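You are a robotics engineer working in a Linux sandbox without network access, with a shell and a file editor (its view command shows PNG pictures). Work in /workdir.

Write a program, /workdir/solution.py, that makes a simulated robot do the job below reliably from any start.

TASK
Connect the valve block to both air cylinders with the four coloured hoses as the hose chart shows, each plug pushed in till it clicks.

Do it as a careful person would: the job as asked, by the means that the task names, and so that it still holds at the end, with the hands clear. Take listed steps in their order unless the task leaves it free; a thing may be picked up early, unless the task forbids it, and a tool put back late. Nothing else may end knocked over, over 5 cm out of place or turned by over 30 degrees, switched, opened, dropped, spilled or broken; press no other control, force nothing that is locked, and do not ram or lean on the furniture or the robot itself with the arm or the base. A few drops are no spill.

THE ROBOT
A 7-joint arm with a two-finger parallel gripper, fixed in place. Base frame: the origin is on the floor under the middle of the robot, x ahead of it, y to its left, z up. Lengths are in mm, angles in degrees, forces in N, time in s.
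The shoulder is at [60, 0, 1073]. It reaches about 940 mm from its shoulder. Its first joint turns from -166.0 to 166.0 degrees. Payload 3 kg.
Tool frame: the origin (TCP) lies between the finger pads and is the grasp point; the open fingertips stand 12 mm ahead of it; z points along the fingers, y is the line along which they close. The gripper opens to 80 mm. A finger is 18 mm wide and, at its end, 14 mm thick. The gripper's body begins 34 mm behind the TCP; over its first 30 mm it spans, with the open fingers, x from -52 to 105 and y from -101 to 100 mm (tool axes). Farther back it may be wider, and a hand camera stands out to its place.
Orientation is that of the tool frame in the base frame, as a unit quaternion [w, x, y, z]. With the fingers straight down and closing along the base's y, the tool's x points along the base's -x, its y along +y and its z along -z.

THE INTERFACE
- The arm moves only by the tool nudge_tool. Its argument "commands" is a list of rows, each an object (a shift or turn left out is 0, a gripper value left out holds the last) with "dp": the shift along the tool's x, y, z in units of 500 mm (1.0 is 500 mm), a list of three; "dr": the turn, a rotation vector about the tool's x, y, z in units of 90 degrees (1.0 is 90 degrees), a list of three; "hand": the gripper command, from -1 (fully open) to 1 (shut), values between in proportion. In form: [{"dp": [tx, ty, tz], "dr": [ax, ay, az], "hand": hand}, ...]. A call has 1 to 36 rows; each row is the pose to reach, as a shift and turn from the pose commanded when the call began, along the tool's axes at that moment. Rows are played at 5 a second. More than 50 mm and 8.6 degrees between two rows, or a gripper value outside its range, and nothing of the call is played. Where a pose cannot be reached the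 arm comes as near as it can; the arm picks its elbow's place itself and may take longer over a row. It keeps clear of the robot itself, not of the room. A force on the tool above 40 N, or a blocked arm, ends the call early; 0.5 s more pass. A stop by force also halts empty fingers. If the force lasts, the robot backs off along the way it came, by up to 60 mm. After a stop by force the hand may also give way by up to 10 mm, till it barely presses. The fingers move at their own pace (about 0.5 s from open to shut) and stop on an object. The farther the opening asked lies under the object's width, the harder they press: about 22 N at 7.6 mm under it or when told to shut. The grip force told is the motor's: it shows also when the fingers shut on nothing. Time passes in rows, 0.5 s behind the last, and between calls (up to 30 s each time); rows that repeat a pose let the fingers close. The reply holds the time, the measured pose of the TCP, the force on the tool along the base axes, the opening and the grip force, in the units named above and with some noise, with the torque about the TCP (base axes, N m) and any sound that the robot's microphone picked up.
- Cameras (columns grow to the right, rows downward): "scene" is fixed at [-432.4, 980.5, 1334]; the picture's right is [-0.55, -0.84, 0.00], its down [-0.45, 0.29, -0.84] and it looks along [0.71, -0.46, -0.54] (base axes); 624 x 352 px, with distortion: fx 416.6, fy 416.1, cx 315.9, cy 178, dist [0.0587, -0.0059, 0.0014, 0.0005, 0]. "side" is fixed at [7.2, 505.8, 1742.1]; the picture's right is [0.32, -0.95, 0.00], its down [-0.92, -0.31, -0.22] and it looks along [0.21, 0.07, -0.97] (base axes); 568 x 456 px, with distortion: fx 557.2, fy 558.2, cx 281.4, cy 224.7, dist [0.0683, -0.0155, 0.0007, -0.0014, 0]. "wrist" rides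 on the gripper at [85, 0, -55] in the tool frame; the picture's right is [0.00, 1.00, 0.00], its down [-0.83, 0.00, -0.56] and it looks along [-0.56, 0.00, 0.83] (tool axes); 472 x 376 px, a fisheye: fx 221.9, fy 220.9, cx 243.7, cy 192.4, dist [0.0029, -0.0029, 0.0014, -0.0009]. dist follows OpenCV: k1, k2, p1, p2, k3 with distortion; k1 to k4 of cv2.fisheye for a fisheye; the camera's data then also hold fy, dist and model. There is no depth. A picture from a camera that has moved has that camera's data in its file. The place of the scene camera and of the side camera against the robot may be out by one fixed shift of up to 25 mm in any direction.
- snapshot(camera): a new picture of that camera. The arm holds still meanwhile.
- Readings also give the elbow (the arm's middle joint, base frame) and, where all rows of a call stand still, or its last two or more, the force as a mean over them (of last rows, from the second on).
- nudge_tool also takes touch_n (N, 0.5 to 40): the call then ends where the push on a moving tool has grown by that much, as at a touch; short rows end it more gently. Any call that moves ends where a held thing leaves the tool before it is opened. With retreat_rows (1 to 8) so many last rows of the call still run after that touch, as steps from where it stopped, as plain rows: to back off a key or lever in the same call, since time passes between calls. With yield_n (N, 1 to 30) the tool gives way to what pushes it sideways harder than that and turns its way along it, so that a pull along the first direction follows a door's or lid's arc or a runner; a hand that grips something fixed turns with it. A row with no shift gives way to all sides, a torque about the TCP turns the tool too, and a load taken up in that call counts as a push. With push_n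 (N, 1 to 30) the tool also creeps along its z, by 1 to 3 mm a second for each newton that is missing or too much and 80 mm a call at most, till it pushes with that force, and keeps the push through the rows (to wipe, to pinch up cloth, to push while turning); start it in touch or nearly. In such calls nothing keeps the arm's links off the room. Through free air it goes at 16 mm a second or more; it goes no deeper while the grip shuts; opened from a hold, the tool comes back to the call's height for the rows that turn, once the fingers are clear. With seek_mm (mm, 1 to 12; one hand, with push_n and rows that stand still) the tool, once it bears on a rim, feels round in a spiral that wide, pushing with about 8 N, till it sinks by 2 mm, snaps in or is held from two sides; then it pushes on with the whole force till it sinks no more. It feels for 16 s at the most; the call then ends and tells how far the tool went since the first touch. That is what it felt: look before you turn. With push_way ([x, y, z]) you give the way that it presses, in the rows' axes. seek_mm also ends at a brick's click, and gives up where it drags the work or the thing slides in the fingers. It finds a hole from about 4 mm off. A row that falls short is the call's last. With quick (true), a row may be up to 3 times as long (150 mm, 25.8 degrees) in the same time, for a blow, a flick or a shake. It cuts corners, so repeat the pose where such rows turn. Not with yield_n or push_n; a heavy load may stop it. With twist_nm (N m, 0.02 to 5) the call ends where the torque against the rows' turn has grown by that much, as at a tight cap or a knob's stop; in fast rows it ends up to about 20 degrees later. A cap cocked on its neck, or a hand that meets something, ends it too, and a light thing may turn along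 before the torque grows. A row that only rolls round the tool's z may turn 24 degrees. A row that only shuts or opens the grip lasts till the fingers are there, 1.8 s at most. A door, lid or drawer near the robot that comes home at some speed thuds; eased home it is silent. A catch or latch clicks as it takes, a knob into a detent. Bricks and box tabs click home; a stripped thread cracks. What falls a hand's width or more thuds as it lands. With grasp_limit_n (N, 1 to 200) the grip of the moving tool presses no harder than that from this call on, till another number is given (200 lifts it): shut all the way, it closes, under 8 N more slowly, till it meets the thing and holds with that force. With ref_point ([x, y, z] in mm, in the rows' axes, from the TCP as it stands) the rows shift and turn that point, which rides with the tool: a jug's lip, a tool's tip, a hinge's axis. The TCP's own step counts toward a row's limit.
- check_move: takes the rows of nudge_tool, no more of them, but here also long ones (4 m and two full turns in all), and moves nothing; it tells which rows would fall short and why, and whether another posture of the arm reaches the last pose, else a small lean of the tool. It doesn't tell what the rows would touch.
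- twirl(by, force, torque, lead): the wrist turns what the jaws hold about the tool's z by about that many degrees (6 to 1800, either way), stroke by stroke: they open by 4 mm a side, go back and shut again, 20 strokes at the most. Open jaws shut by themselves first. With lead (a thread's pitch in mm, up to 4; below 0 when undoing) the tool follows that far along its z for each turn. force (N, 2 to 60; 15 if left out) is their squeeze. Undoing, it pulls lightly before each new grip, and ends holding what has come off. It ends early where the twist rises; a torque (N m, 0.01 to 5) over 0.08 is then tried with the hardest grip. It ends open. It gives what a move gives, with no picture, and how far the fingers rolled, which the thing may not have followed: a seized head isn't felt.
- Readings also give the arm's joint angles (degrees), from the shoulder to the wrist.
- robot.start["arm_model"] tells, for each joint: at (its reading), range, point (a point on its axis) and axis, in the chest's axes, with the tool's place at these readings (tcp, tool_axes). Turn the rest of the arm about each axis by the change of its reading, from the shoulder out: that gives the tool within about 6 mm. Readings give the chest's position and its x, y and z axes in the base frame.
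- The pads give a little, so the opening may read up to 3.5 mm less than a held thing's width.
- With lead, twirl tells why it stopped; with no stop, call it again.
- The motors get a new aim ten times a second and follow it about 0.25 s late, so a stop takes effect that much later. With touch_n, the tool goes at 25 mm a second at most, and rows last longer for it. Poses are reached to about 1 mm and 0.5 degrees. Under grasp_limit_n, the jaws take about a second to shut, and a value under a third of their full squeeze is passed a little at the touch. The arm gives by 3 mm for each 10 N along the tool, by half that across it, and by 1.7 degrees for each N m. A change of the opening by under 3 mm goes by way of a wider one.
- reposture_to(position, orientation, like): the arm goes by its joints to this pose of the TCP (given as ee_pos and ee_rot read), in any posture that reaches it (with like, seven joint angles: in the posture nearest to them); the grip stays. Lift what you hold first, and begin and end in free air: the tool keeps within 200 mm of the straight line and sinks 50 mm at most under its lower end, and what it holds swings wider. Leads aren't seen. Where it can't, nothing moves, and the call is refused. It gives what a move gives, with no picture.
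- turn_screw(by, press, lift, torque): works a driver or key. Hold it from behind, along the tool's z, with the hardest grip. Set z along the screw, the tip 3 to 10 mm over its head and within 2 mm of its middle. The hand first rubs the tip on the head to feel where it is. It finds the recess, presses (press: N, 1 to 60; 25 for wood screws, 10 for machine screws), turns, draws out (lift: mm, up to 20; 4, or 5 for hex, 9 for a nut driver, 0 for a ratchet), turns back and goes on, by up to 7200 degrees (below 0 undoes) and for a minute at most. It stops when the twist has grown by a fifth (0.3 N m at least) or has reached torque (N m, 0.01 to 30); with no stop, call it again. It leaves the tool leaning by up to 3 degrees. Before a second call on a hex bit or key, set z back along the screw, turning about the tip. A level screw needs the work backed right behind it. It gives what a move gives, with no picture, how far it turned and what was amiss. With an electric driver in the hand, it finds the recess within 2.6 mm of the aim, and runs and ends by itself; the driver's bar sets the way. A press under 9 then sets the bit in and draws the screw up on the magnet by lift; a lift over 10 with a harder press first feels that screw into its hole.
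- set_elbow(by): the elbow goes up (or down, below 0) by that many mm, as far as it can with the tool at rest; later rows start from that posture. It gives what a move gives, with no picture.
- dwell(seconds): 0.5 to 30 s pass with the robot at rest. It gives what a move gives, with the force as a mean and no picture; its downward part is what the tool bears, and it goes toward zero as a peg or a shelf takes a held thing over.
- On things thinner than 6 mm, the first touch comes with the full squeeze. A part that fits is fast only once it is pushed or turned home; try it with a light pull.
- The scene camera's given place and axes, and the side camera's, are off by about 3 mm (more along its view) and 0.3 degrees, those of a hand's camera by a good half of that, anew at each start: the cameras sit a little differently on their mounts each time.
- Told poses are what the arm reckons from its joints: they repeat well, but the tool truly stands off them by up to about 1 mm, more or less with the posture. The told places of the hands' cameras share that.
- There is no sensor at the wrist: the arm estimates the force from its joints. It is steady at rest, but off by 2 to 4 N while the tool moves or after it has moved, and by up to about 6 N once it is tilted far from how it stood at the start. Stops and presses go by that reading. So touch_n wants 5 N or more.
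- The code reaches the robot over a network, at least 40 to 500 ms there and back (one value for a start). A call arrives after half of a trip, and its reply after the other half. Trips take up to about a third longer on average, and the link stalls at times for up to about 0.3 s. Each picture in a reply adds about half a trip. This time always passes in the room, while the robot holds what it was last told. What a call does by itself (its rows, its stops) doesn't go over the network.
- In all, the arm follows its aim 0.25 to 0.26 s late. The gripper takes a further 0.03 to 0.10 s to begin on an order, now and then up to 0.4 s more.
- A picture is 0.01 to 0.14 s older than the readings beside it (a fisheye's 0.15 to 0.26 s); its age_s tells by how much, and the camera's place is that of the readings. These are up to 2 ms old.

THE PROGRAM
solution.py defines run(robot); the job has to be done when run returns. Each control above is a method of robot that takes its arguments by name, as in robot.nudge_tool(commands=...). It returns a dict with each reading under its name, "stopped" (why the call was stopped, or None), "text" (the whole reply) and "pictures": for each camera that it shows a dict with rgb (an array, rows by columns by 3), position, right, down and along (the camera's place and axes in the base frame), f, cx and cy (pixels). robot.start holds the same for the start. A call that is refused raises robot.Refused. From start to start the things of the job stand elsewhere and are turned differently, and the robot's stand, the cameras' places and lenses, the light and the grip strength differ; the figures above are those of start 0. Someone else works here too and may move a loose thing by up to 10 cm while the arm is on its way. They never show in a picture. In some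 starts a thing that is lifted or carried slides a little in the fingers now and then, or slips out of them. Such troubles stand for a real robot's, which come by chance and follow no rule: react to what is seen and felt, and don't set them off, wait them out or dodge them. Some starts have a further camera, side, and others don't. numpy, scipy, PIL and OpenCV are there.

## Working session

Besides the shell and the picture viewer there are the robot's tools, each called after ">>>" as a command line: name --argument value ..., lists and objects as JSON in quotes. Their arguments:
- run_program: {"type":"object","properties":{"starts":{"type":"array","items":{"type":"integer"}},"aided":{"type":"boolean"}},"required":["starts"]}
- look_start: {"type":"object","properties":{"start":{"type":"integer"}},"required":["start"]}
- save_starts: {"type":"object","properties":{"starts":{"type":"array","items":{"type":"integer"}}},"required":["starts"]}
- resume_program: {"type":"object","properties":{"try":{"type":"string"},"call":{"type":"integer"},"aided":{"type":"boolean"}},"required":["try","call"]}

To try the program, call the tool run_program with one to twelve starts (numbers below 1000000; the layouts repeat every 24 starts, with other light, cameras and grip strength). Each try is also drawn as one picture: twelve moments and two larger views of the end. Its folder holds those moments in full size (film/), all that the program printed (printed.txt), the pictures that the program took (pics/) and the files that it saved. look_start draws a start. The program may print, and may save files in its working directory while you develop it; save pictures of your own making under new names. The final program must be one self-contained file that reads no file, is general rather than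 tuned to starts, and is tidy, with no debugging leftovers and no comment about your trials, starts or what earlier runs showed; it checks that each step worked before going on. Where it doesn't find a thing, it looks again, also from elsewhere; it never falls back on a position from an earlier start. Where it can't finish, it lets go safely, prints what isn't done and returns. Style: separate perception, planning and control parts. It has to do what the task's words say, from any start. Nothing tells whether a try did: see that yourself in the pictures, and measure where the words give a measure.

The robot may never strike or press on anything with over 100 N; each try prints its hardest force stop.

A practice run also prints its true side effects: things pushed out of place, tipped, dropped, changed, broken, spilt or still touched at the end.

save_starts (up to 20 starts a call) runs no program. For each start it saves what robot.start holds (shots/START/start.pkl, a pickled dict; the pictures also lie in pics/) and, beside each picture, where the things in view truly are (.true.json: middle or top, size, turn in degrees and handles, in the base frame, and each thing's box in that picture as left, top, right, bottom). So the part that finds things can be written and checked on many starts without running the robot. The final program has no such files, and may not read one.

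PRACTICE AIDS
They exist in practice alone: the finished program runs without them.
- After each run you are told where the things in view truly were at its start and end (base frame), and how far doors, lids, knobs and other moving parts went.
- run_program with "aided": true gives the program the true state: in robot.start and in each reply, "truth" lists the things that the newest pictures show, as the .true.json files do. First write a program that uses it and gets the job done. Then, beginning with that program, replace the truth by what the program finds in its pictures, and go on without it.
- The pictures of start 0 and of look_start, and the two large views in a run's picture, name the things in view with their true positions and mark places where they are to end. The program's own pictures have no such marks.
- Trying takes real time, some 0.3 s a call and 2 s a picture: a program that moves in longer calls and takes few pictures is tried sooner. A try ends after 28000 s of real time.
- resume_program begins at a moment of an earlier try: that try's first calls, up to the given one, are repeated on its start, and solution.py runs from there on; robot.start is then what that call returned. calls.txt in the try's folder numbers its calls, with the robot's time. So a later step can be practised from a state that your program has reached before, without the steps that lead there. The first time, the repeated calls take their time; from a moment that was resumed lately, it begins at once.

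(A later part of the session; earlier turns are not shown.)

```bash
cd /workdir; cat src/d_plan.py
```

```text
# ======================================================================================
# Planning: where to look, what to take next and how
# ======================================================================================

GRIP_TILT = 25.0        # the fingers lean so far that the camera passes over the coils
PLUG_OPENING, HOSE_OPENING, LOOK_OPENING = 22.0, 13.0, 24.0
FINGER_THICKNESS = 14.0
CLEARANCE = 1.0         # between the fingertips and the bench in a grip
STAND_OFF = 42.0        # from the plug's tip to its port, for a last look at both
CARRY_HEIGHT, TRAVEL_HEIGHT = 90.0, 120.0
PATIENCE = 3            # how often a hose is laid out to get both its plugs free
PLUG_SPACING, BEND_TO_PLUGS = 72.0, 185.0  # of a hose that lies in a U


def fingertip_drop(tilt):
    """How far the fingers' lowest edge lies under the TCP."""
    return 12 * np.cos(np.radians(tilt)) + 10 * np.sin(np.radians(tilt))


def on_bench(place, yaw, tilt=0.0):
    """The pose with the fingertips just clear of the bench at this place."""
    return Pose(place, yaw, tilt).at_height(fingertip_drop(tilt) + CLEARANCE)


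def camera_at(x, y, z, yaw=0.0, tilt=GRIP_TILT):
    """The tool's pose that puts the wrist camera at this place."""
    pose = Pose(np.array([x, y, z], float), yaw, tilt)
    return replace(pose, position=pose.position - pose.axes @ CAMERA_PLACE)


OVERVIEWS = (camera_at(-120, 0, 385, tilt=45), camera_at(-60, 0, 300, tilt=60), camera_at(-200, 0, 420, tilt=55))
PORT_VIEWS = (camera_at(-125, 170, 175, -20, 45), camera_at(-70, 0, 200, 0, 25), camera_at(-125, -170, 175, 20, 45))
SURVEYS = (camera_at(-120, 0, 315, tilt=12), camera_at(-120, 190, 250, tilt=15), camera_at(-120, -190, 250, tilt=15))
REST = SURVEYS[0]
INSPECTIONS = ((camera_at(-45, 125, 190), (0, 1, 2, 3)), (camera_at(-45, -125, 190), (4, 5, 6, 7)))


@dataclass
class Scene:
    """What a survey showed: the bench, the loose plugs, and the plugs that stand in their ports."""
    wiring: list
    benches: list  # one map for each view, the general one first
    loose: list
    seated: dict

    @property
    def bench(self):
        return self.benches[0]

    def bench_behind(self, plug):
        """The map that shows the hose behind this plug best."""
        y = plug.point(-100.0)[1]
        return min(self.benches, key=lambda b: abs(b.view.position[1] - y) - 120 * (b is self.bench))

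    def ports(self, colour):
        """This hose's ports, the left one first."""
        return [port for port in PORTS if self.wiring[port] == colour]

    def free_ports(self, colour):
        return [port for port in self.ports(colour) if port not in self.seated]

    def loose_plugs(self, colour):
        """This hose's loose plugs, the left one first."""
        return sorted((p for p in self.loose if p.colour == colour), key=lambda p: -p.centre[1])

    def mate(self, colour, plug=None):
        """This hose's seated plug, else its loose plug other than the given one, else None."""
        mates = [p for p in self.seated.values() if p.colour == colour]
        mates += [p for p in self.loose_plugs(colour) if plug and np.linalg.norm(p.centre - plug.centre) > 11]
        return mates[0] if mates else None


# --- Grips ---------------------------------------------------------------------------

def hand_is_clear(pose, opening, seated, margin=5.0):
    """Whether the hand at this pose keeps off the rig and the plugs in it."""
    skin = np.vstack([lattice(*[np.linspace(a, b, int((b - a) / 10) + 2) for a, b in zip(*box)])
                      for box in hand_boxes(opening)])
    points = skin @ pose.axes.T + pose.position
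    fittings = [((-45 if p in seated else 0, y - 7, PORT_Z - 7), (10, y + 7, PORT_Z + 7)) for p, y in enumerate(PORT_Y)]
    return not any(((points > low - margin) & (points < high + margin)).all(1).any()
                   for low, high in np.vstack([RIG_BOXES, ROD_AND_CHART_BOXES, fittings]))


def clutter(bench, layer, thing, along, aside):
    """The painted area (mm^2) in the two strips beside a thing's axis."""
    grid = lattice(np.arange(*along), np.r_[np.arange(*aside), -np.arange(*aside)])
    return float((bench.read(layer, thing.point(*grid.T)) > 0.5).sum())


def under_fingers(bench, thing, radius, opening, along):
    """The area of hoses and plugs that the fingers would meet beside this thing."""
    sight = thing.centre - bench.view.position
    blur = np.linalg.norm(sight) / 100 + 0.8 * radius * abs(sight @ heading(thing.yaw + 90) / sight[2])
    outside = opening / 2 + FINGER_THICKNESS + 2
    return max(clutter(bench, bench.paint[..., thing.colour], thing, along, (radius + 1.5 + blur, outside)),
               clutter(bench, bench.other_paint[thing.colour], thing, along, (0.5, outside)))


def plug_grip(bench, plug, seated):
    """The pose in which the fingers take this plug ready to be pushed in; None if it doesn't lie free."""
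    crossed = clutter(bench, bench.other_paint[plug.colour], plug, (PLUG_TAIL - 6, PLUG_TIP), (0.5, 6)) > 12
    if crossed or abs(plug.yaw) > 85 or plug.centre[0] < BENCH_FRONT + 10 or plug.centre[1] < BENCH_RIGHT + 10:
        return None
    for along in (-3.5, -1.0, -6.0, 1.5):
        pose = on_bench(plug.point(along), plug.yaw, GRIP_TILT)
        free = under_fingers(bench, plug, SLEEVE_RADIUS, PLUG_OPENING, (along - 7, along + 13)) < 8
        if free and hand_is_clear(pose, PLUG_OPENING, seated):
            return pose
    return None


@dataclass
class Hold:
    """An upright grip on a sleeve or on the hose behind it, to lay them elsewhere."""
    pose: Pose
    flip: float    # the tool's yaw when the hose runs from the fingers toward the rig
    behind: float  # how far it lies behind the plug's tail
    cost: float

    @property
    def on_sleeve(self):
        return self.behind < 0

    @property
    def opening(self):
        return PLUG_OPENING if self.on_sleeve else HOSE_OPENING


def upright_holds(piece, behind, cost):
    """The two ways to hold a piece of hose or sleeve with the wrist inside its range."""
    overhang = max(BENCH_FRONT - piece.centre[0], BENCH_RIGHT - piece.centre[1])
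    for flip in (0, -180):
        yaw = (piece.yaw + flip + 270) % 360 - 270
        pose = on_bench(piece.centre, yaw).moved(up=-7.0 if overhang > 25 else 0.0)
        if -215 < yaw < 60:
            yield Hold(pose, flip, behind, cost + 0.05 * abs(yaw + 45) + 0.1 * max(overhang, 0))


def sleeve_holds(bench, plug):
    for along in (0.0, -4.0, 4.0):
        piece = replace(plug, centre=plug.point(along))
        beside = under_fingers(bench, piece, SLEEVE_RADIUS, PLUG_OPENING, (-11, 12))
        over = clutter(bench, bench.other_paint[plug.colour], piece, (-11, 12), (0.5, 6))
        yield from upright_holds(piece, PLUG_TAIL - along, abs(along) + 4 * over + 30 * (beside > 6) + beside / 4)


def hose_holds(bench, end, best_place, from_other_end=False):
    """Holds on the hose that leaves this plug, the better the nearer to that far behind a plug's tail."""
    path = bench.follow_hose(end)
    for k in range(3, len(path) - 3):
        if bench.read(bench.paint[..., end.colour], path[k - 2:k + 3]).min() > 0.25:
            piece, behind = Plug(end.colour, path[k], bearing(path[k - 3] - path[k + 3])), k * bench.STEP
            if from_other_end:
                piece, behind = piece.reversed(), max(HOSE_LENGTH - behind, 0)
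            near = under_fingers(bench, piece, HOSE_RADIUS + 3, HOSE_OPENING, (-12, 13))
            near += clutter(bench, bench.strays, piece, (-16, 17), (0.5, 42))
            yield from upright_holds(piece, behind, 10 + 0.4 * abs(behind - best_place) + 2 * max(near - 4, 0))


def best_holds(holds, seated, tried):
    """A few different holds that keep the hand off the rig, the most promising first."""
    def cost(hold):
        return hold.cost + 40 * sum(np.linalg.norm(hold.pose.position - place) < 14 for place in tried)

    chosen = []
    for hold in sorted(holds, key=cost):
        new = all(np.linalg.norm(hold.pose.position - h.pose.position) > 15 or abs(hold.pose.yaw - h.pose.yaw) > 30
                  for h in chosen)
        if len(chosen) < 8 and new and hand_is_clear(hold.pose, hold.opening, seated, margin=3.0):
            chosen.append(replace(hold, cost=cost(hold)))
    return chosen


def bend_holds(scene, colour, tried):
    """Holds near the middle of a hose that has no end in a port."""
    holds = [hold for plug in scene.loose_plugs(colour)
             for hold in hose_holds(scene.bench_behind(plug), plug, HOSE_LENGTH / 2)]
    return best_holds(holds, scene.seated, tried)


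# --- Postures, places and ways -------------------------------------------------------

def postures(start, place, axes):
    """Joint angles to aim at for this pose of the base frame, the best first. With the elbow out to
    the right, the wrist stays bent one way and the joints keep off their limits all over the bench."""
    def misses(angles, shoulder_lean):
        at, turned = tool_pose(start, angles)
        return np.r_[at - place, 300 * Rotation.from_matrix(turned.T @ axes).as_rotvec(), angles[1] - shoulder_lean]

    way = bearing(place - SHOULDER)
    for lean in (33, 20):
        yield optimize.least_squares(misses, (way - 90, lean, 90, 135, -55, 50, -110), args=(lean,)).x
    yield from ((way - 55, 20, 65, 135, -35, 40, -120), (way, 5, 0, 125, -45, 25, -115), (way, 5, 0, 125, 0, 10, -170))


def is_easy(angles):
    _, shoulder, upper_arm, _, forearm, wrist, _ = angles
    return shoulder > 12 and 40 < upper_arm < 125 and abs(forearm) < 80 and wrist > 15


@dataclass
class Landing:
    """Where a hose is laid out: the point between its plugs, and the way they point."""
    centre: np.ndarray
    yaw: float
    cost: float


def landings(scene, colour, avoid):
    """Places near its ports where this hose can lie with both plugs free, the best first."""
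    x, y, yaw = lattice((-85, -100, -115), np.arange(-255, 261, 5), (-20, 0, 20)).T
    centres = np.column_stack([x, y, np.zeros_like(x)])
    ahead, left = (np.array([heading(angle + turn) for angle in yaw]) for turn in (0, 90))
    sleeves = np.array([[centres + side * PLUG_SPACING / 2 * left + along * ahead for along in (-12, 12)]
                        for side in (-1, 1)])
    bends, others = centres - BEND_TO_PLUGS * ahead, scene.bench.other_paint[colour]
    off = np.abs(y - PORT_Y[scene.ports(colour)].mean())
    cost = (5 * np.maximum(45 - scene.bench.room(others, sleeves).min(1), 0).sum(0)
            + np.maximum(30 - scene.bench.room(others, bends), 0)
            + 0.3 * off + 3 * np.maximum(off - 125, 0) + 0.5 * (x.max() - x) + 0.8 * np.abs(yaw)
            + 5 * np.maximum(np.abs(bends[:, 1]) - 265, 0))
    for place in avoid:
        cost += 2 * np.maximum(15 - np.linalg.norm(centres - place, axis=1), 0)
    return [Landing(centres[k], yaw[k], cost[k]) for k in np.argsort(cost)]


def way_to_lay_out(hold, landing):
    """Up till the hose hangs free, over to the landing, and down backward so that it falls into a U."""
    hang = max(hold.behind, HOSE_LENGTH - hold.behind) + 20 + fingertip_drop(0)
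    extra = (hang - BEND_TO_PLUGS - 42) / 2  # by which the longer leg lands ahead of the middle
    ahead, yaw = heading(landing.yaw), landing.yaw - 90
    touch = Pose(landing.centre + 32 * ahead, yaw).at_height(hang + 10)
    down = on_bench(landing.centre - (BEND_TO_PLUGS + extra) * ahead, yaw)
    lifted = replace(hold.pose, position=np.array([-190.0, hold.pose.position[1], hang + 55]))
    across = Pose(np.array([-170.0, landing.centre[1], hang + 55]), yaw)
    return [hold.pose.moved(up=25), lifted, across, touch.moved(up=25), touch,
            replace(down, position=down.position + 12 * ahead + 28 * UP), down]


def free_spot(scene, colour, port, mate, behind=0.0, avoid=()):
    """Where the plug for this port can lie free, pointing at the rig, on its own side of its mate."""
    spots = lattice(np.arange(-220, -84, 5), np.arange(-255, 281, 5), (SLEEVE_RADIUS,))
    cost = 8 * np.maximum(45 - scene.bench.room(scene.bench.other_paint[colour], spots), 0)
    cost += 0.2 * np.abs(spots[:, 1] - PORT_Y[port]) + 0.5 * np.abs(spots[:, 0] + 100)
    cost += 2 * np.maximum(BENCH_FRONT + 20 - (spots[:, 0] - behind), 0)
    for place in avoid:
        cost += 3 * np.maximum(30 - np.linalg.norm(spots - place, axis=1), 0)
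    if mate:
        side = 1 if port == scene.ports(colour)[0] else -1
        span = spots - (behind, 0, 0) - mate.point(PLUG_TAIL)
        cost += 10 * np.maximum(np.linalg.norm(span, axis=1) + behind - (HOSE_LENGTH - 110), 0)
        cost += 4 * np.maximum(75 - side * span[:, 1], 0)
    return spots[cost.argmin()]


def way_to_port(grip, port):
    """Carries a plug from this grip on the bench to where it stands off this port."""
    depth = grip.position[2] - SLEEVE_RADIUS
    stand = Pose(port_place(port) + (-STAND_OFF - PLUG_TIP - 3, 0, depth), 0.0, GRIP_TILT)
    return [grip.moved(up=15), grip.at_height(CARRY_HEIGHT), stand.at_height(CARRY_HEIGHT), stand]


def way_to_lay_plug(start, down):
    """Carries a plug to this pose tip first, so that its hose trails behind."""
    run_up = replace(down, position=down.position - (30, 0, 0))
    return [start.moved(up=15), start.at_height(CARRY_HEIGHT), run_up.at_height(CARRY_HEIGHT), run_up.moved(up=35), down]


def way_to_set_down(start):
    """Lowers whatever hangs from the fingers onto the bench, backward so that no hose buckles."""
    x, y, z = start.position
    y = np.clip(y, BENCH_RIGHT + 50, 260)
    front = np.clip(x, min(BENCH_FRONT + 10 + z, -60), -60) if z > CARRY_HEIGHT + 30 else np.clip(x, BENCH_FRONT + 40, -70)
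    down = replace(start, position=np.array([max(front - z + 22, BENCH_FRONT + 10), y, 22.0]))
    return [replace(start, position=np.array([front, y, z])), down.at_height(min(z, 45)), down]


def way_to_lay_end(hold, spot, anchor):
    """Lays a plug that hangs from the fingers by its hose at this spot, without drawing the hose taut."""
    hang = hold.behind - PLUG_TAIL + PLUG_TIP
    over = Pose(spot + (10, 0, 0), hold.flip).at_height(hang + 20)
    down = on_bench(spot - (hold.behind - PLUG_TAIL, 0, 0), hold.flip)
    way = [hold.pose.moved(up=25), hold.pose.at_height(hang + 45), over.moved(up=25), over, down]
    leash = HOSE_LENGTH - 25 - hold.behind
    spans = [pose.position - anchor for pose in way]
    way[1:] = [replace(pose, position=anchor + span * min(1.0, leash / np.linalg.norm(span)))
               for pose, span in zip(way[1:], spans[1:])]
    return way[:-1] + [on_bench(way[-1].position, hold.flip)]


# --- What to do next -----------------------------------------------------------------

def first_end(scene, colour, both_free):
    """The plug of a laid-out hose to connect first and its port, or None if the hose doesn't lie fit.
    The left plug goes to the left port, so that the hose isn't twisted, and clear of the other plug."""
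    plugs, ports = scene.loose_plugs(colour), scene.ports(colour)
    free = [plug_grip(scene.bench, plug, scene.seated) is not None for plug in plugs]
    if len(plugs) < 2 or (both_free and not all(free)):
        return None
    spans = (PORT_Y[ports[0]] - plugs[1].centre[1], plugs[0].centre[1] - PORT_Y[ports[1]])
    ends = [k for k in (0, 1) if free[k] and (55 < spans[k] < 280 or not both_free)]
    first = min(ends, key=lambda k: max(3 * (110 - spans[k]), spans[k] - 110), default=None)
    return None if first is None else (plugs[first], ports[first])


def next_hose(scene, on_top, tries, tried_holds):
    """The hose to work on. One that is begun, or lies ready on top of the others, is finished first,
    so that the hoses don't get plaited; else the one that is easiest to lay out, outer ones first."""
    def cost(colour):
        if len(scene.free_ports(colour)) == 1:
            return -1000
        if colour == on_top and first_end(scene, colour, tries[colour] < PATIENCE):
            return -500
        holds = bend_holds(scene, colour, tried_holds)
        left, right = scene.ports(colour)
        enclosed = any(ports[0] < left and right < ports[1] for ports in map(scene.free_ports, range(len(COLOURS)))
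                       if len(ports) == 2)
        return holds[0].cost + landings(scene, colour, ())[0].cost + 90 * enclosed if holds else 1000

    return min((c for c in range(len(COLOURS)) if scene.free_ports(c)), key=lambda c: cost(c) + 120 * tries[c])
```

```bash
cd /workdir; cat src/e_control.py
```

```text
# ======================================================================================
# Control: the arm
# ======================================================================================

class Setback(Exception):
    """A step didn't work; the job goes on after a new look."""


class Failure(Exception):
    """The job can't go on."""


class Arm:
    """The robot, commanded by poses in the rig frame."""

    def __init__(self, robot):
        self.robot, self.frame, self.mount = robot, Frame(), Mount()
        self.reading = robot.start
        self.opening = min(float(robot.start["grip_width"]), 80.0)
        self.yaw = 0.0  # as last commanded: it tells a half turn to the left from one to the right

    @property
    def axes(self):
        return self.frame.axes.T @ Rotation.from_quat(np.roll(self.reading["ee_rot"], -1)).as_matrix()

    @property
    def pose(self):
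        axes = self.axes
        return Pose(self.frame.from_base(self.reading["ee_pos"]),
                    self.yaw + wrap(bearing(axes[:, 1]) + 90 - self.yaw),
                    float(np.degrees(np.arctan2(axes[2, 0], -axes[2, 2]))))

    @property
    def force(self):
        return np.asarray(self.reading["force"]) @ self.frame.axes

    @property
    def width(self):
        return self.reading["grip_width"]

    def heard(self, sound):
        return sound in str(self.reading.get("heard", ""))

    def look(self):
        picture = self.robot.snapshot(camera="wrist")["pictures"]["wrist"]
        return ColourView(self.mount.correct(picture), self.frame)

    def rows(self, poses):
        """The command rows for these poses; their turns run on beyond a half turn."""
        here, axes, rows, last = self.pose.position, self.axes, [], np.zeros(3)
        for pose in poses:
            turn = Rotation.from_matrix(axes.T @ pose.axes).as_rotvec(degrees=True)
            last = min((turn, turn - 360 * unit(turn)), key=lambda t: np.linalg.norm(t - last))
            rows.append({"dp": ((pose.position - here) @ axes / 500).tolist(), "dr": (last / 90).tolist(),
                         "hand": 1 - self.opening / 40})
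        return rows

    def path(self, waypoints, step, turn=7.5):
        poses, last = [], self.pose
        for goal in waypoints:
            shift, swing, lean = goal.position - last.position, goal.yaw - last.yaw, goal.tilt - last.tilt
            count = max(1, int(np.ceil(max(np.linalg.norm(shift) / step, np.hypot(swing, lean) / turn))))
            poses += [Pose(last.position + shift * t, last.yaw + swing * t, last.tilt + lean * t)
                      for t in np.arange(1, count + 1) / count]
            last = goal
        return poses

    def play(self, poses, **options):
        """Plays these poses as rows and tells whether all of them ran."""
        while poses:
            count = min(36, max(1, sum(1 for _ in takewhile(lambda p: abs(p.yaw - self.pose.yaw) < 120, poses))))
            try:
                self.reading = self.robot.nudge_tool(commands=self.rows(poses[:count]), **options)
            except self.robot.Refused as refusal:
                raise Setback(f"a move was refused ({refusal})") from refusal
            last, poses = poses[count - 1], poses[count:]
            self.yaw = last.yaw
            if self.reading["stopped"] or (poses and not self.is_at(last, within=15)):
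                return False
        return True

    def is_at(self, goal, within=4.0):
        pose = self.pose
        return (np.linalg.norm(pose.position - goal.position) < within
                and abs(pose.yaw - goal.yaw) + abs(pose.tilt - goal.tilt) < within)

    def go(self, *waypoints, step=45.0, opening=None):
        """Moves through free air and checks that the tool got there."""
        self.opening = self.opening if opening is None else opening
        poses = self.path(waypoints, step)
        if not (self.play(poses + poses[-1:]) and self.is_at(poses[-1])):
            raise Setback(f"a move ended early ({self.reading['stopped'] or 'out of reach'})")

    def feel(self, goal, touch, step=1.5):
        """Creeps toward the goal and tells whether the tool met something on the way."""
        return not self.play(self.path([goal], step), touch_n=touch)

    def grip(self, opening):
        self.opening = opening
        self.play([self.pose] * 3)

    def spans(self, *waypoints):
        """Whether the arm is long enough for these poses."""
        wrists = self.frame.to_base([p.position - HAND_LENGTH * p.axes[:, 2] for p in waypoints])
        return np.linalg.norm(wrists - SHOULDER, axis=1).max() < WRIST_REACH

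    def reaches(self, *waypoints):
        """Whether the arm can follow this whole way."""
        poses = self.path(waypoints, 120.0, 45.0)[:36]
        try:
            return "every row is in reach" in self.robot.check_move(commands=self.rows(poses))["text"]
        except self.robot.Refused:
            return False

    def reposture(self, place, axes, like):
        """Goes to a pose of the base frame by the joints, and tells whether it could."""
        turn = np.roll(Rotation.from_matrix(axes).as_quat(), 1)
        try:
            self.reading = self.robot.reposture_to(position=place.tolist(), orientation=turn.tolist(),
                                                   like=[float(q) for q in like])
        except self.robot.Refused:
            return False
        return not self.reading["stopped"]

    def set_posture(self, goal):
        """Goes to a pose high over the bench in an easy posture, and tells whether it could."""
        place, axes = self.frame.to_base(goal.position), self.frame.axes @ goal.axes
        done = any(self.reposture(place, axes, like) for like in postures(self.robot.start, place, axes))
        self.yaw = goal.yaw if done else self.yaw
        return done

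    def rest(self):
        """Goes to the rest pose, and sets the posture anew if joints have drifted toward their limits."""
        self.opening = LOOK_OPENING
        rise = [self.pose.at_height(TRAVEL_HEIGHT)] if self.pose.position[2] < 70 else []
        self.play(self.path(rise + [REST, REST], 45.0))
        settled = is_easy(self.reading["joint angles"]) and self.is_at(REST)
        if not settled and self.pose.position[2] > TRAVEL_HEIGHT + 30:
            self.set_posture(REST)
        if not self.is_at(REST):
            self.go(REST)

    def get_ready_for(self, *waypoints):
        """Tells whether the arm can follow this way; if not from here, it goes to rest and tries from there."""
        if self.reaches(*waypoints):
            return True
        if self.is_at(REST):
            return False
        self.rest()
        return self.reaches(*waypoints)

    def look_from(self, pose):
        """A view from this pose, or from the rest pose if it is out of reach."""
        if self.get_ready_for(pose):
            self.go(pose, opening=LOOK_OPENING)
        return self.look()

    def move_joints(self, goal):
        start = np.array(self.reading["joint angles"])
        count = int(np.abs(goal - start)[:4].max() / 50) + 1
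        for angles in np.linspace(start, goal, count + 1)[1:]:
            if not self.reposture(*tool_pose(self.robot.start, angles), angles):
                raise Failure("the arm can't get round the robot's camera post")

    def come_round_post(self, goal):
        """Frees a forearm that lies behind the robot's camera post: away from it, then past it upright."""
        away = self.pose.position - 150 * self.frame.axes[0]
        self.go(replace(self.pose, position=away))
        angles = np.array(self.reading["joint angles"]) + (45, 0, 0, 0, 0, 0, 0)
        way = bearing(self.frame.to_base(goal.position) - SHOULDER)
        self.move_joints(angles)
        self.move_joints(np.r_[angles[0], -25, angles[2], 35, 0, 90, 0])
        self.move_joints(np.array([way, -15, 0, 35, 0, 90, -80]))
        self.move_joints(np.array([way, -10, 0, 120, 0, 70, -160]))
        self.yaw = 0.0

    def turn_to_face(self, goal):
        """From the start pose, brings the hand over the bench with its camera side to the rig."""
        self.yaw = -180.0
        if not self.set_posture(goal):
            over = replace(self.pose, position=goal.at_height(self.pose.position[2]).position)
            if self.reaches(over):
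                self.go(over, replace(over, yaw=goal.yaw))
            else:
                self.come_round_post(goal)
            self.set_posture(goal)
        self.go(goal)


# ======================================================================================
# Control: the job
# ======================================================================================

class Job:
    MOST_STEPS = 48

    def __init__(self, robot):
        self.robot, self.arm = robot, Arm(robot)
        self.wiring, self.scene = None, None
        self.clicked = set()             # the ports whose plug was heard to go home
        self.on_top = None               # the hose that was laid out last
        self.tries = [0] * len(COLOURS)  # the steps spent on each hose since a plug went in
        self.tried_holds, self.tried_spots = [], []

    # --- Finding the rig -------------------------------------------------------------

    def glance_at_rig(self):
        """The rig's rough frame, from the start's pictures or from new ones with the hand raised."""
        arm, pictures = self.arm, self.robot.start["pictures"]
        for attempt in range(3):
            for camera in (c for c in ("scene", "side", "wrist") if c in pictures):
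                picture = (self.robot.snapshot(camera=camera)["pictures"] if attempt else pictures)[camera]
                frame = RigFinder(View(picture)).find(USUAL_BENCH_HEIGHT)
                if frame:
                    return frame
            arm.play(arm.path([arm.pose.moved(up=90)], 45.0))
        raise Failure("the valve block wasn't found")

    def find_rig(self):
        self.arm.frame = self.glance_at_rig()
        self.arm.turn_to_face(OVERVIEWS[0])
        for shift in ((0, 0, 0), (-15, 20, 15), (-15, -20, 15)):
            try:
                return self.measure_rig(shift)
            except Setback as setback:
                self.recover(setback)
        raise Failure("the ports and the hose chart weren't made out")

    def measure_rig(self, shift):
        """Reads the chart and finds the rig's exact frame, with the viewing poses shifted by this much."""
        arm, overview = self.arm, None
        for pose in OVERVIEWS:
            picture = arm.look_from(pose.moved(*shift)).picture
            frame = None if overview else RigFinder(View(picture)).find(arm.frame.origin[2])
            if frame:
                arm.frame, overview = frame, picture
            self.wiring = self.wiring or read_chart(picture, arm.frame)
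            if overview and self.wiring:
                break
        else:
            raise Setback("the valve block or the hose chart wasn't made out")
        pictures = [overview] + [arm.look_from(pose.moved(*shift)).picture for pose in PORT_VIEWS]
        sightings = sight_collars(pictures, arm.frame)
        fit = fit_rig(sightings, arm.frame)
        if not fit:
            raise Setback("the ports weren't made out")
        arm.frame = fit[0]
        fit = fit_rig(sightings, arm.frame, self.feel_bench())
        if not fit:
            raise Setback("the bench wasn't felt where it was seen")
        arm.frame, arm.mount = fit

    def feel_bench(self):
        """The bench's height, felt at a bare spot."""
        arm = self.arm
        arm.rest()
        bench = BenchMap(arm.look(), arm.width, {})
        spots = lattice(np.arange(-220, -69, 10), np.arange(-200, 251, 10), (0,))
        best = np.argmax(np.minimum(bench.room(bench.any_paint, spots), 50) - 0.03 * np.abs(spots[:, 1]))
        down = on_bench(spots[best], 0.0, GRIP_TILT)
        arm.go(down.at_height(TRAVEL_HEIGHT), down.moved(up=22), step=30)
        if not (arm.feel(down.moved(up=5), touch=6, step=2.5) or arm.feel(down.moved(up=-15), touch=6, step=0.8)):
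            raise Setback("the bench isn't where it was seen")
        height = arm.reading["ee_pos"][2] - fingertip_drop(GRIP_TILT)
        arm.go(arm.pose.at_height(TRAVEL_HEIGHT))
        return height

    # --- Looking ---------------------------------------------------------------------

    def survey(self):
        """Looks over the bench, and from its sides too if a plug is missing or a hose lies far out."""
        arm, loose, seated, benches = self.arm, [], {}, []
        arm.rest()
        for pose in SURVEYS:
            all_seen = len(seated) + sum(p.fit > 0.7 for p in loose) == len(PORTS)
            if all_seen and all(p.point(-100.0)[1] * np.sign(pose.position[1]) < 290 for p in loose):
                continue
            view = arm.look_from(pose) if benches else arm.look()
            seen = {port: seated_plug(view, port, self.wiring[port]) for port in PORTS if port not in seated}
            seated.update({port: plug for port, plug in seen.items() if plug})
            benches.append(BenchMap(view, arm.width, seated))
            for colour in range(len(COLOURS)):
                wanted = 2 - sum(plug.colour == colour for plug in seated.values())
                known = [p for p in loose if p.colour == colour]
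                loose = [p for p in loose if p.colour != colour]
                for plug in sorted(known + benches[-1].plugs(colour), key=lambda p: -p.fit) if wanted else ():
                    same = [p for p in loose if p.colour == colour]
                    if len(same) < wanted and all(np.linalg.norm(plug.centre - p.centre) > 12 for p in same):
                        loose.append(plug)
        self.clicked &= set(seated)
        self.scene = Scene(self.wiring, benches, loose, seated)
        return self.scene

    def look_at(self, plug):
        """The bench and this plug on it, seen from close above; None for the plug if it isn't made out."""
        arm = self.arm
        x, y = plug.point(-4.0)[:2]
        pose = camera_at(min(x, -45), y, 165, float(np.clip(plug.yaw, -45, 20)))
        if not arm.reaches(pose):
            pose = camera_at(np.clip(x, -180, -45), np.clip(y, -220, 260), 200, tilt=10)
        arm.go(pose.at_height(max(pose.position[2], TRAVEL_HEIGHT)), pose, opening=PLUG_OPENING)
        bench = BenchMap(arm.look(), arm.width, self.scene.seated)
        return bench, next((p for p in bench.plugs(plug.colour) if np.linalg.norm(p.centre - plug.centre) < 20), None)

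    def look_in_hand(self, colour, depth):
        """A view, the held plug in it, and how far its middle stands ahead of the camera."""
        view, pose = self.arm.look(), self.arm.pose
        plug = SleeveModel(view, colour).fit(pose.moved(ahead=3, up=-depth).position, pose.yaw, turns=False)
        return view, plug, float((plug.centre - view.position) @ heading(pose.yaw))

    # --- Taking and laying down ------------------------------------------------------

    def take(self, pose, opening, size):
        """Comes down to this pose and shuts the fingers on a thing of this size.
        Returns how far over the pose they were held up."""
        arm = self.arm
        self.tried_holds.append(pose.position)
        arm.go(pose.at_height(max(arm.pose.position[2] - 20, 60)), pose.moved(up=30), step=30, opening=opening)
        arm.go(pose.moved(up=16), step=8)
        if arm.feel(pose, touch=6, step=2):
            arm.play([arm.pose.moved(up=CLEARANCE)])
        elif arm.pose.position[2] > pose.position[2] + 0.4:
            arm.feel(pose, touch=6)
        held_up = arm.pose.position[2] - max(pose.position[2], on_bench(pose.position, 0, pose.tilt).position[2])
        if held_up > size / 2 - 0.5:
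            raise Setback("a finger came down on something")
        arm.grip(0.0)
        if not max(size - 3.5, 1.0) < arm.width < size + 0.8:
            raise Setback(f"the fingers shut to {arm.width:.1f} mm instead of {size:.0f}")
        return held_up

    def take_hold(self, hold, colour):
        """Takes a sleeve or, after a last look along it, a hose."""
        arm, pose = self.arm, hold.pose
        arm.go(pose.at_height(TRAVEL_HEIGHT), opening=hold.opening)
        if hold.on_sleeve:
            return self.take(pose, hold.opening, 2 * SLEEVE_RADIUS)
        arm.go(pose.at_height(75))
        found = hose_near(arm.look(), colour, pose.position, pose.yaw)
        if not found:
            self.tried_holds.append(pose.position)
            raise Setback(f"the {COLOURS[colour]} hose isn't where it was")
        return self.take(Pose(*found), hold.opening, 2 * HOSE_RADIUS)

    def carry(self, way, opening):
        """Carries what the fingers hold along this way, sets it down at its end, and lets go."""
        arm = self.arm
        arm.go(*way[:-1], way[-1].moved(up=14), step=22)
        arm.feel(way[-1].moved(up=1), touch=6, step=3)
        arm.grip(opening)
        arm.go(arm.pose.at_height(TRAVEL_HEIGHT))

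    def lay_out(self, colour):
        """Lifts a loose hose out by its bend and lays it on top of the others, near its ports."""
        arm, scene = self.arm, self.scene
        places = landings(scene, colour, self.tried_spots)
        for hold in bend_holds(scene, colour, self.tried_holds):
            approach = (hold.pose.at_height(TRAVEL_HEIGHT), hold.pose)
            for place in islice((p for p in places if arm.spans(*way_to_lay_out(hold, p))), 3):
                way = way_to_lay_out(hold, place)
                if arm.reaches(*approach, *way):
                    self.on_top = None
                    self.take_hold(hold, colour)
                    self.carry(way, HOSE_OPENING + 6)
                    self.tried_spots.append(place.centre)
                    self.tried_holds.pop()
                    self.on_top = colour
                    return
        self.on_top = colour
        raise Setback(f"the fingers can't get at the {COLOURS[colour]} hose")

    def spot_for(self, colour, port, plug, behind=0.0):
        spot = free_spot(self.scene, colour, port, self.scene.mate(colour, plug), behind, self.tried_spots)
        self.tried_spots.append(spot)
        return spot

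    def put_aside(self, plug, port):
        """Lays the held plug at a free spot, to take it anew."""
        down = on_bench(self.spot_for(plug.colour, port, plug), 0.0, GRIP_TILT)
        self.carry(way_to_lay_plug(self.arm.pose, down), PLUG_OPENING)

    def free_end(self, colour, port, bench, plug):
        """Takes a hose's second plug by its sleeve or its hose and lays it at a free spot.
        If the plug isn't seen, the hose is followed from its seated end."""
        arm, scene, mate = self.arm, self.scene, self.scene.mate(colour)
        holds = list(hose_holds(scene.bench, plug or mate, 30.0, from_other_end=not plug))
        holds += sleeve_holds(bench, plug) if plug else []
        for hold in best_holds(holds, scene.seated, self.tried_holds):
            spot = self.spot_for(colour, port, plug, hold.behind - PLUG_TAIL)
            way = (way_to_lay_plug(hold.pose, on_bench(spot, hold.flip)) if hold.on_sleeve
                   else way_to_lay_end(hold, spot, mate.point(PLUG_TAIL)))
            if arm.get_ready_for(hold.pose.at_height(TRAVEL_HEIGHT), hold.pose, *way):
                self.take_hold(hold, colour)
                return self.carry(way, hold.opening + 4)
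            self.tried_spots.pop()
        raise Setback(f"the fingers can't get at the {COLOURS[colour]} plug")

    # --- Plugging in -----------------------------------------------------------------

    def connect(self, plug, grip, port):
        arm = self.arm
        if self.take(grip, PLUG_OPENING, 2 * SLEEVE_RADIUS) > 2.0:
            self.put_aside(plug, port)
            raise Setback("the plug was held by the very fingertips")
        depth = arm.pose.position[2] - SLEEVE_RADIUS
        _, held, ahead = self.look_in_hand(plug.colour, depth)
        if held.fit < 0.6:
            raise Setback("the plug isn't seen in the fingers")
        *way, stand = way_to_port(arm.pose, port)
        arm.go(*way, stand, step=25)
        for rise in (0.0, 2.5, -2.5):
            view, held, now_ahead = self.look_in_hand(plug.colour, depth)
            if arm.width < 2 * SLEEVE_RADIUS - 3.5:
                raise Setback("the plug slipped out of the fingers")
            if held.fit < 0.6 or abs(now_ahead - ahead) > 2.6:
                self.put_aside(plug, port)
                raise Setback("the plug slid in the fingers")
            if self.push_in(self.aim(view, held, port).moved(up=rise)):
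                return self.let_go_at_port(port)
            arm.go(arm.pose.moved(ahead=-8), stand, step=12)
        self.put_aside(plug, port)
        raise Setback(f"the plug didn't go into {PORT_NAMES[port]}")

    def aim(self, view, held, port):
        """The tool's pose at which the held plug's tip is at the mouth of this port."""
        mouth = port_place(port)
        pixel = collar_sighting(view, port)
        if pixel is not None:
            mouth[1] += np.clip(view.at_height(pixel, PORT_Z)[1] - mouth[1], -2.5, 2.5)
        pose = self.arm.pose
        return Pose(mouth - (PLUG_TIP, 0, 0) + turn_z(-pose.yaw) @ (pose.position - held.centre), 0.0, GRIP_TILT)

    def push_in(self, mouth):
        """Pushes the held plug in from this pose and tells whether it clicked."""
        arm = self.arm
        arm.go(mouth.moved(ahead=-7), step=12)
        arm.feel(mouth.moved(ahead=18), touch=22)
        if not arm.heard("snap") and arm.pose.position[0] > mouth.position[0] + 1:
            # The tip has entered and has drawn the hand into line: push on from there.
            arm.feel(replace(mouth, position=arm.pose.position).moved(ahead=17), touch=28, step=1.0)
        return arm.heard("snap")

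    def let_go_at_port(self, port):
        arm = self.arm
        self.clicked.add(port)
        self.tries, self.tried_holds, self.tried_spots = [0] * len(COLOURS), [], []
        arm.play([arm.pose.moved(ahead=0.3 * arm.force[0])] * 2)
        arm.grip(LOOK_OPENING)
        arm.go(arm.pose.moved(ahead=-4, up=30), arm.pose.moved(ahead=-25).at_height(TRAVEL_HEIGHT), step=25)

    def plug_in(self, plug, port):
        """Looks at the plug and connects it if it lies free. Else returns the bench and the plug as seen."""
        bench, plug = self.look_at(plug)
        grip = plug and plug_grip(bench, plug, self.scene.seated)
        failures = grip and sum(np.linalg.norm(grip.position - place) < 5 for place in self.tried_holds)
        if grip and failures < 2:
            *way, stand = way_to_port(grip, port)
            if self.arm.get_ready_for(grip.at_height(60), grip, *way, stand, stand.moved(ahead=STAND_OFF + 18)):
                return self.connect(plug, grip, port)
        return bench, plug

    def press_home(self, plug, port):
        """Takes a plug that stands in its port without having clicked, and pushes it as far as it goes."""
        arm = self.arm
        grip = on_bench(np.array([plug.centre[0] - 3.5, PORT_Y[port], 0]), 0.0, GRIP_TILT).moved(up=PORT_Z - SLEEVE_RADIUS)
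        arm.go(grip.moved(ahead=-25).at_height(TRAVEL_HEIGHT), opening=PLUG_OPENING)
        self.take(grip, PLUG_OPENING, 2 * SLEEVE_RADIUS)
        if not arm.feel(grip.moved(ahead=26), touch=28, step=1.0):
            raise Setback(f"the plug in {PORT_NAMES[port]} didn't come home")
        self.let_go_at_port(port)

    def inspect(self):
        """Looks at the ports from close above, and tells whether every plug stands fully in its own."""
        for pose, ports in INSPECTIONS:
            view = self.arm.look_from(pose)
            for port in ports:
                plug = seated_plug(view, port, self.wiring[port])
                if not plug or plug.centre[0] < -SLEEVE_HALF - 4:
                    self.clicked.discard(port)
        self.arm.rest()
        return len(self.clicked) == len(PORTS)

    # --- The whole job ---------------------------------------------------------------

    def step(self, scene):
        colour = next_hose(scene, self.on_top, self.tries, self.tried_holds)
        ports, plugs = scene.free_ports(colour), scene.loose_plugs(colour)
        first = len(ports) == 2 and colour == self.on_top and first_end(scene, colour, self.tries[colour] < PATIENCE)
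        self.tries[colour] += 1
        if len(ports) == 1:
            stuck = self.plug_in(plugs[0], ports[0]) if plugs else (scene.bench, None)
            if stuck:
                self.free_end(colour, ports[0], *stuck)
        elif not first or self.plug_in(*first):
            self.lay_out(colour)

    def clear_hand(self):
        """Sets down what the fingers still hold, opens them and goes up."""
        arm = self.arm
        if arm.opening == 0 and arm.width > 1 and arm.pose.position[2] > 25:
            *way, down = way_to_set_down(arm.pose)
            arm.play(arm.path(way, 20))
            arm.feel(down, touch=6, step=4)
        arm.grip(LOOK_OPENING)
        if arm.pose.position[2] < TRAVEL_HEIGHT:
            arm.play(arm.path([arm.pose.at_height(TRAVEL_HEIGHT)], 20))

    def recover(self, setback):
        print(f"Trying again: {setback}.")
        self.clear_hand()

    def work(self):
        self.find_rig()
        for _ in range(self.MOST_STEPS):
            try:
                scene = self.survey()
                unsure = sorted(set(scene.seated) - self.clicked)
                if unsure:
                    self.press_home(scene.seated[unsure[0]], unsure[0])
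                elif len(scene.seated) < len(PORTS):
                    self.step(scene)
                elif self.inspect():
                    return
            except Setback as setback:
                self.recover(setback)
        raise Failure("too many steps went wrong")

    def give_up(self, trouble):
        """Lets go and tells what isn't done."""
        missing = [f"{PORT_NAMES[port]} ({COLOURS[self.wiring[port]]})" if self.wiring else PORT_NAMES[port]
                   for port in PORTS if port not in self.clicked]
        print(f"Stopped because {trouble}. Not connected, or not checked: {', '.join(missing) or 'the last plug'}.")
        with suppress(Setback):
            self.clear_hand()


def run(robot):
    job = Job(robot)
    try:
        job.work()
        print("All four hoses are connected.")
    except (Failure, Setback) as trouble:
        job.give_up(trouble)
```

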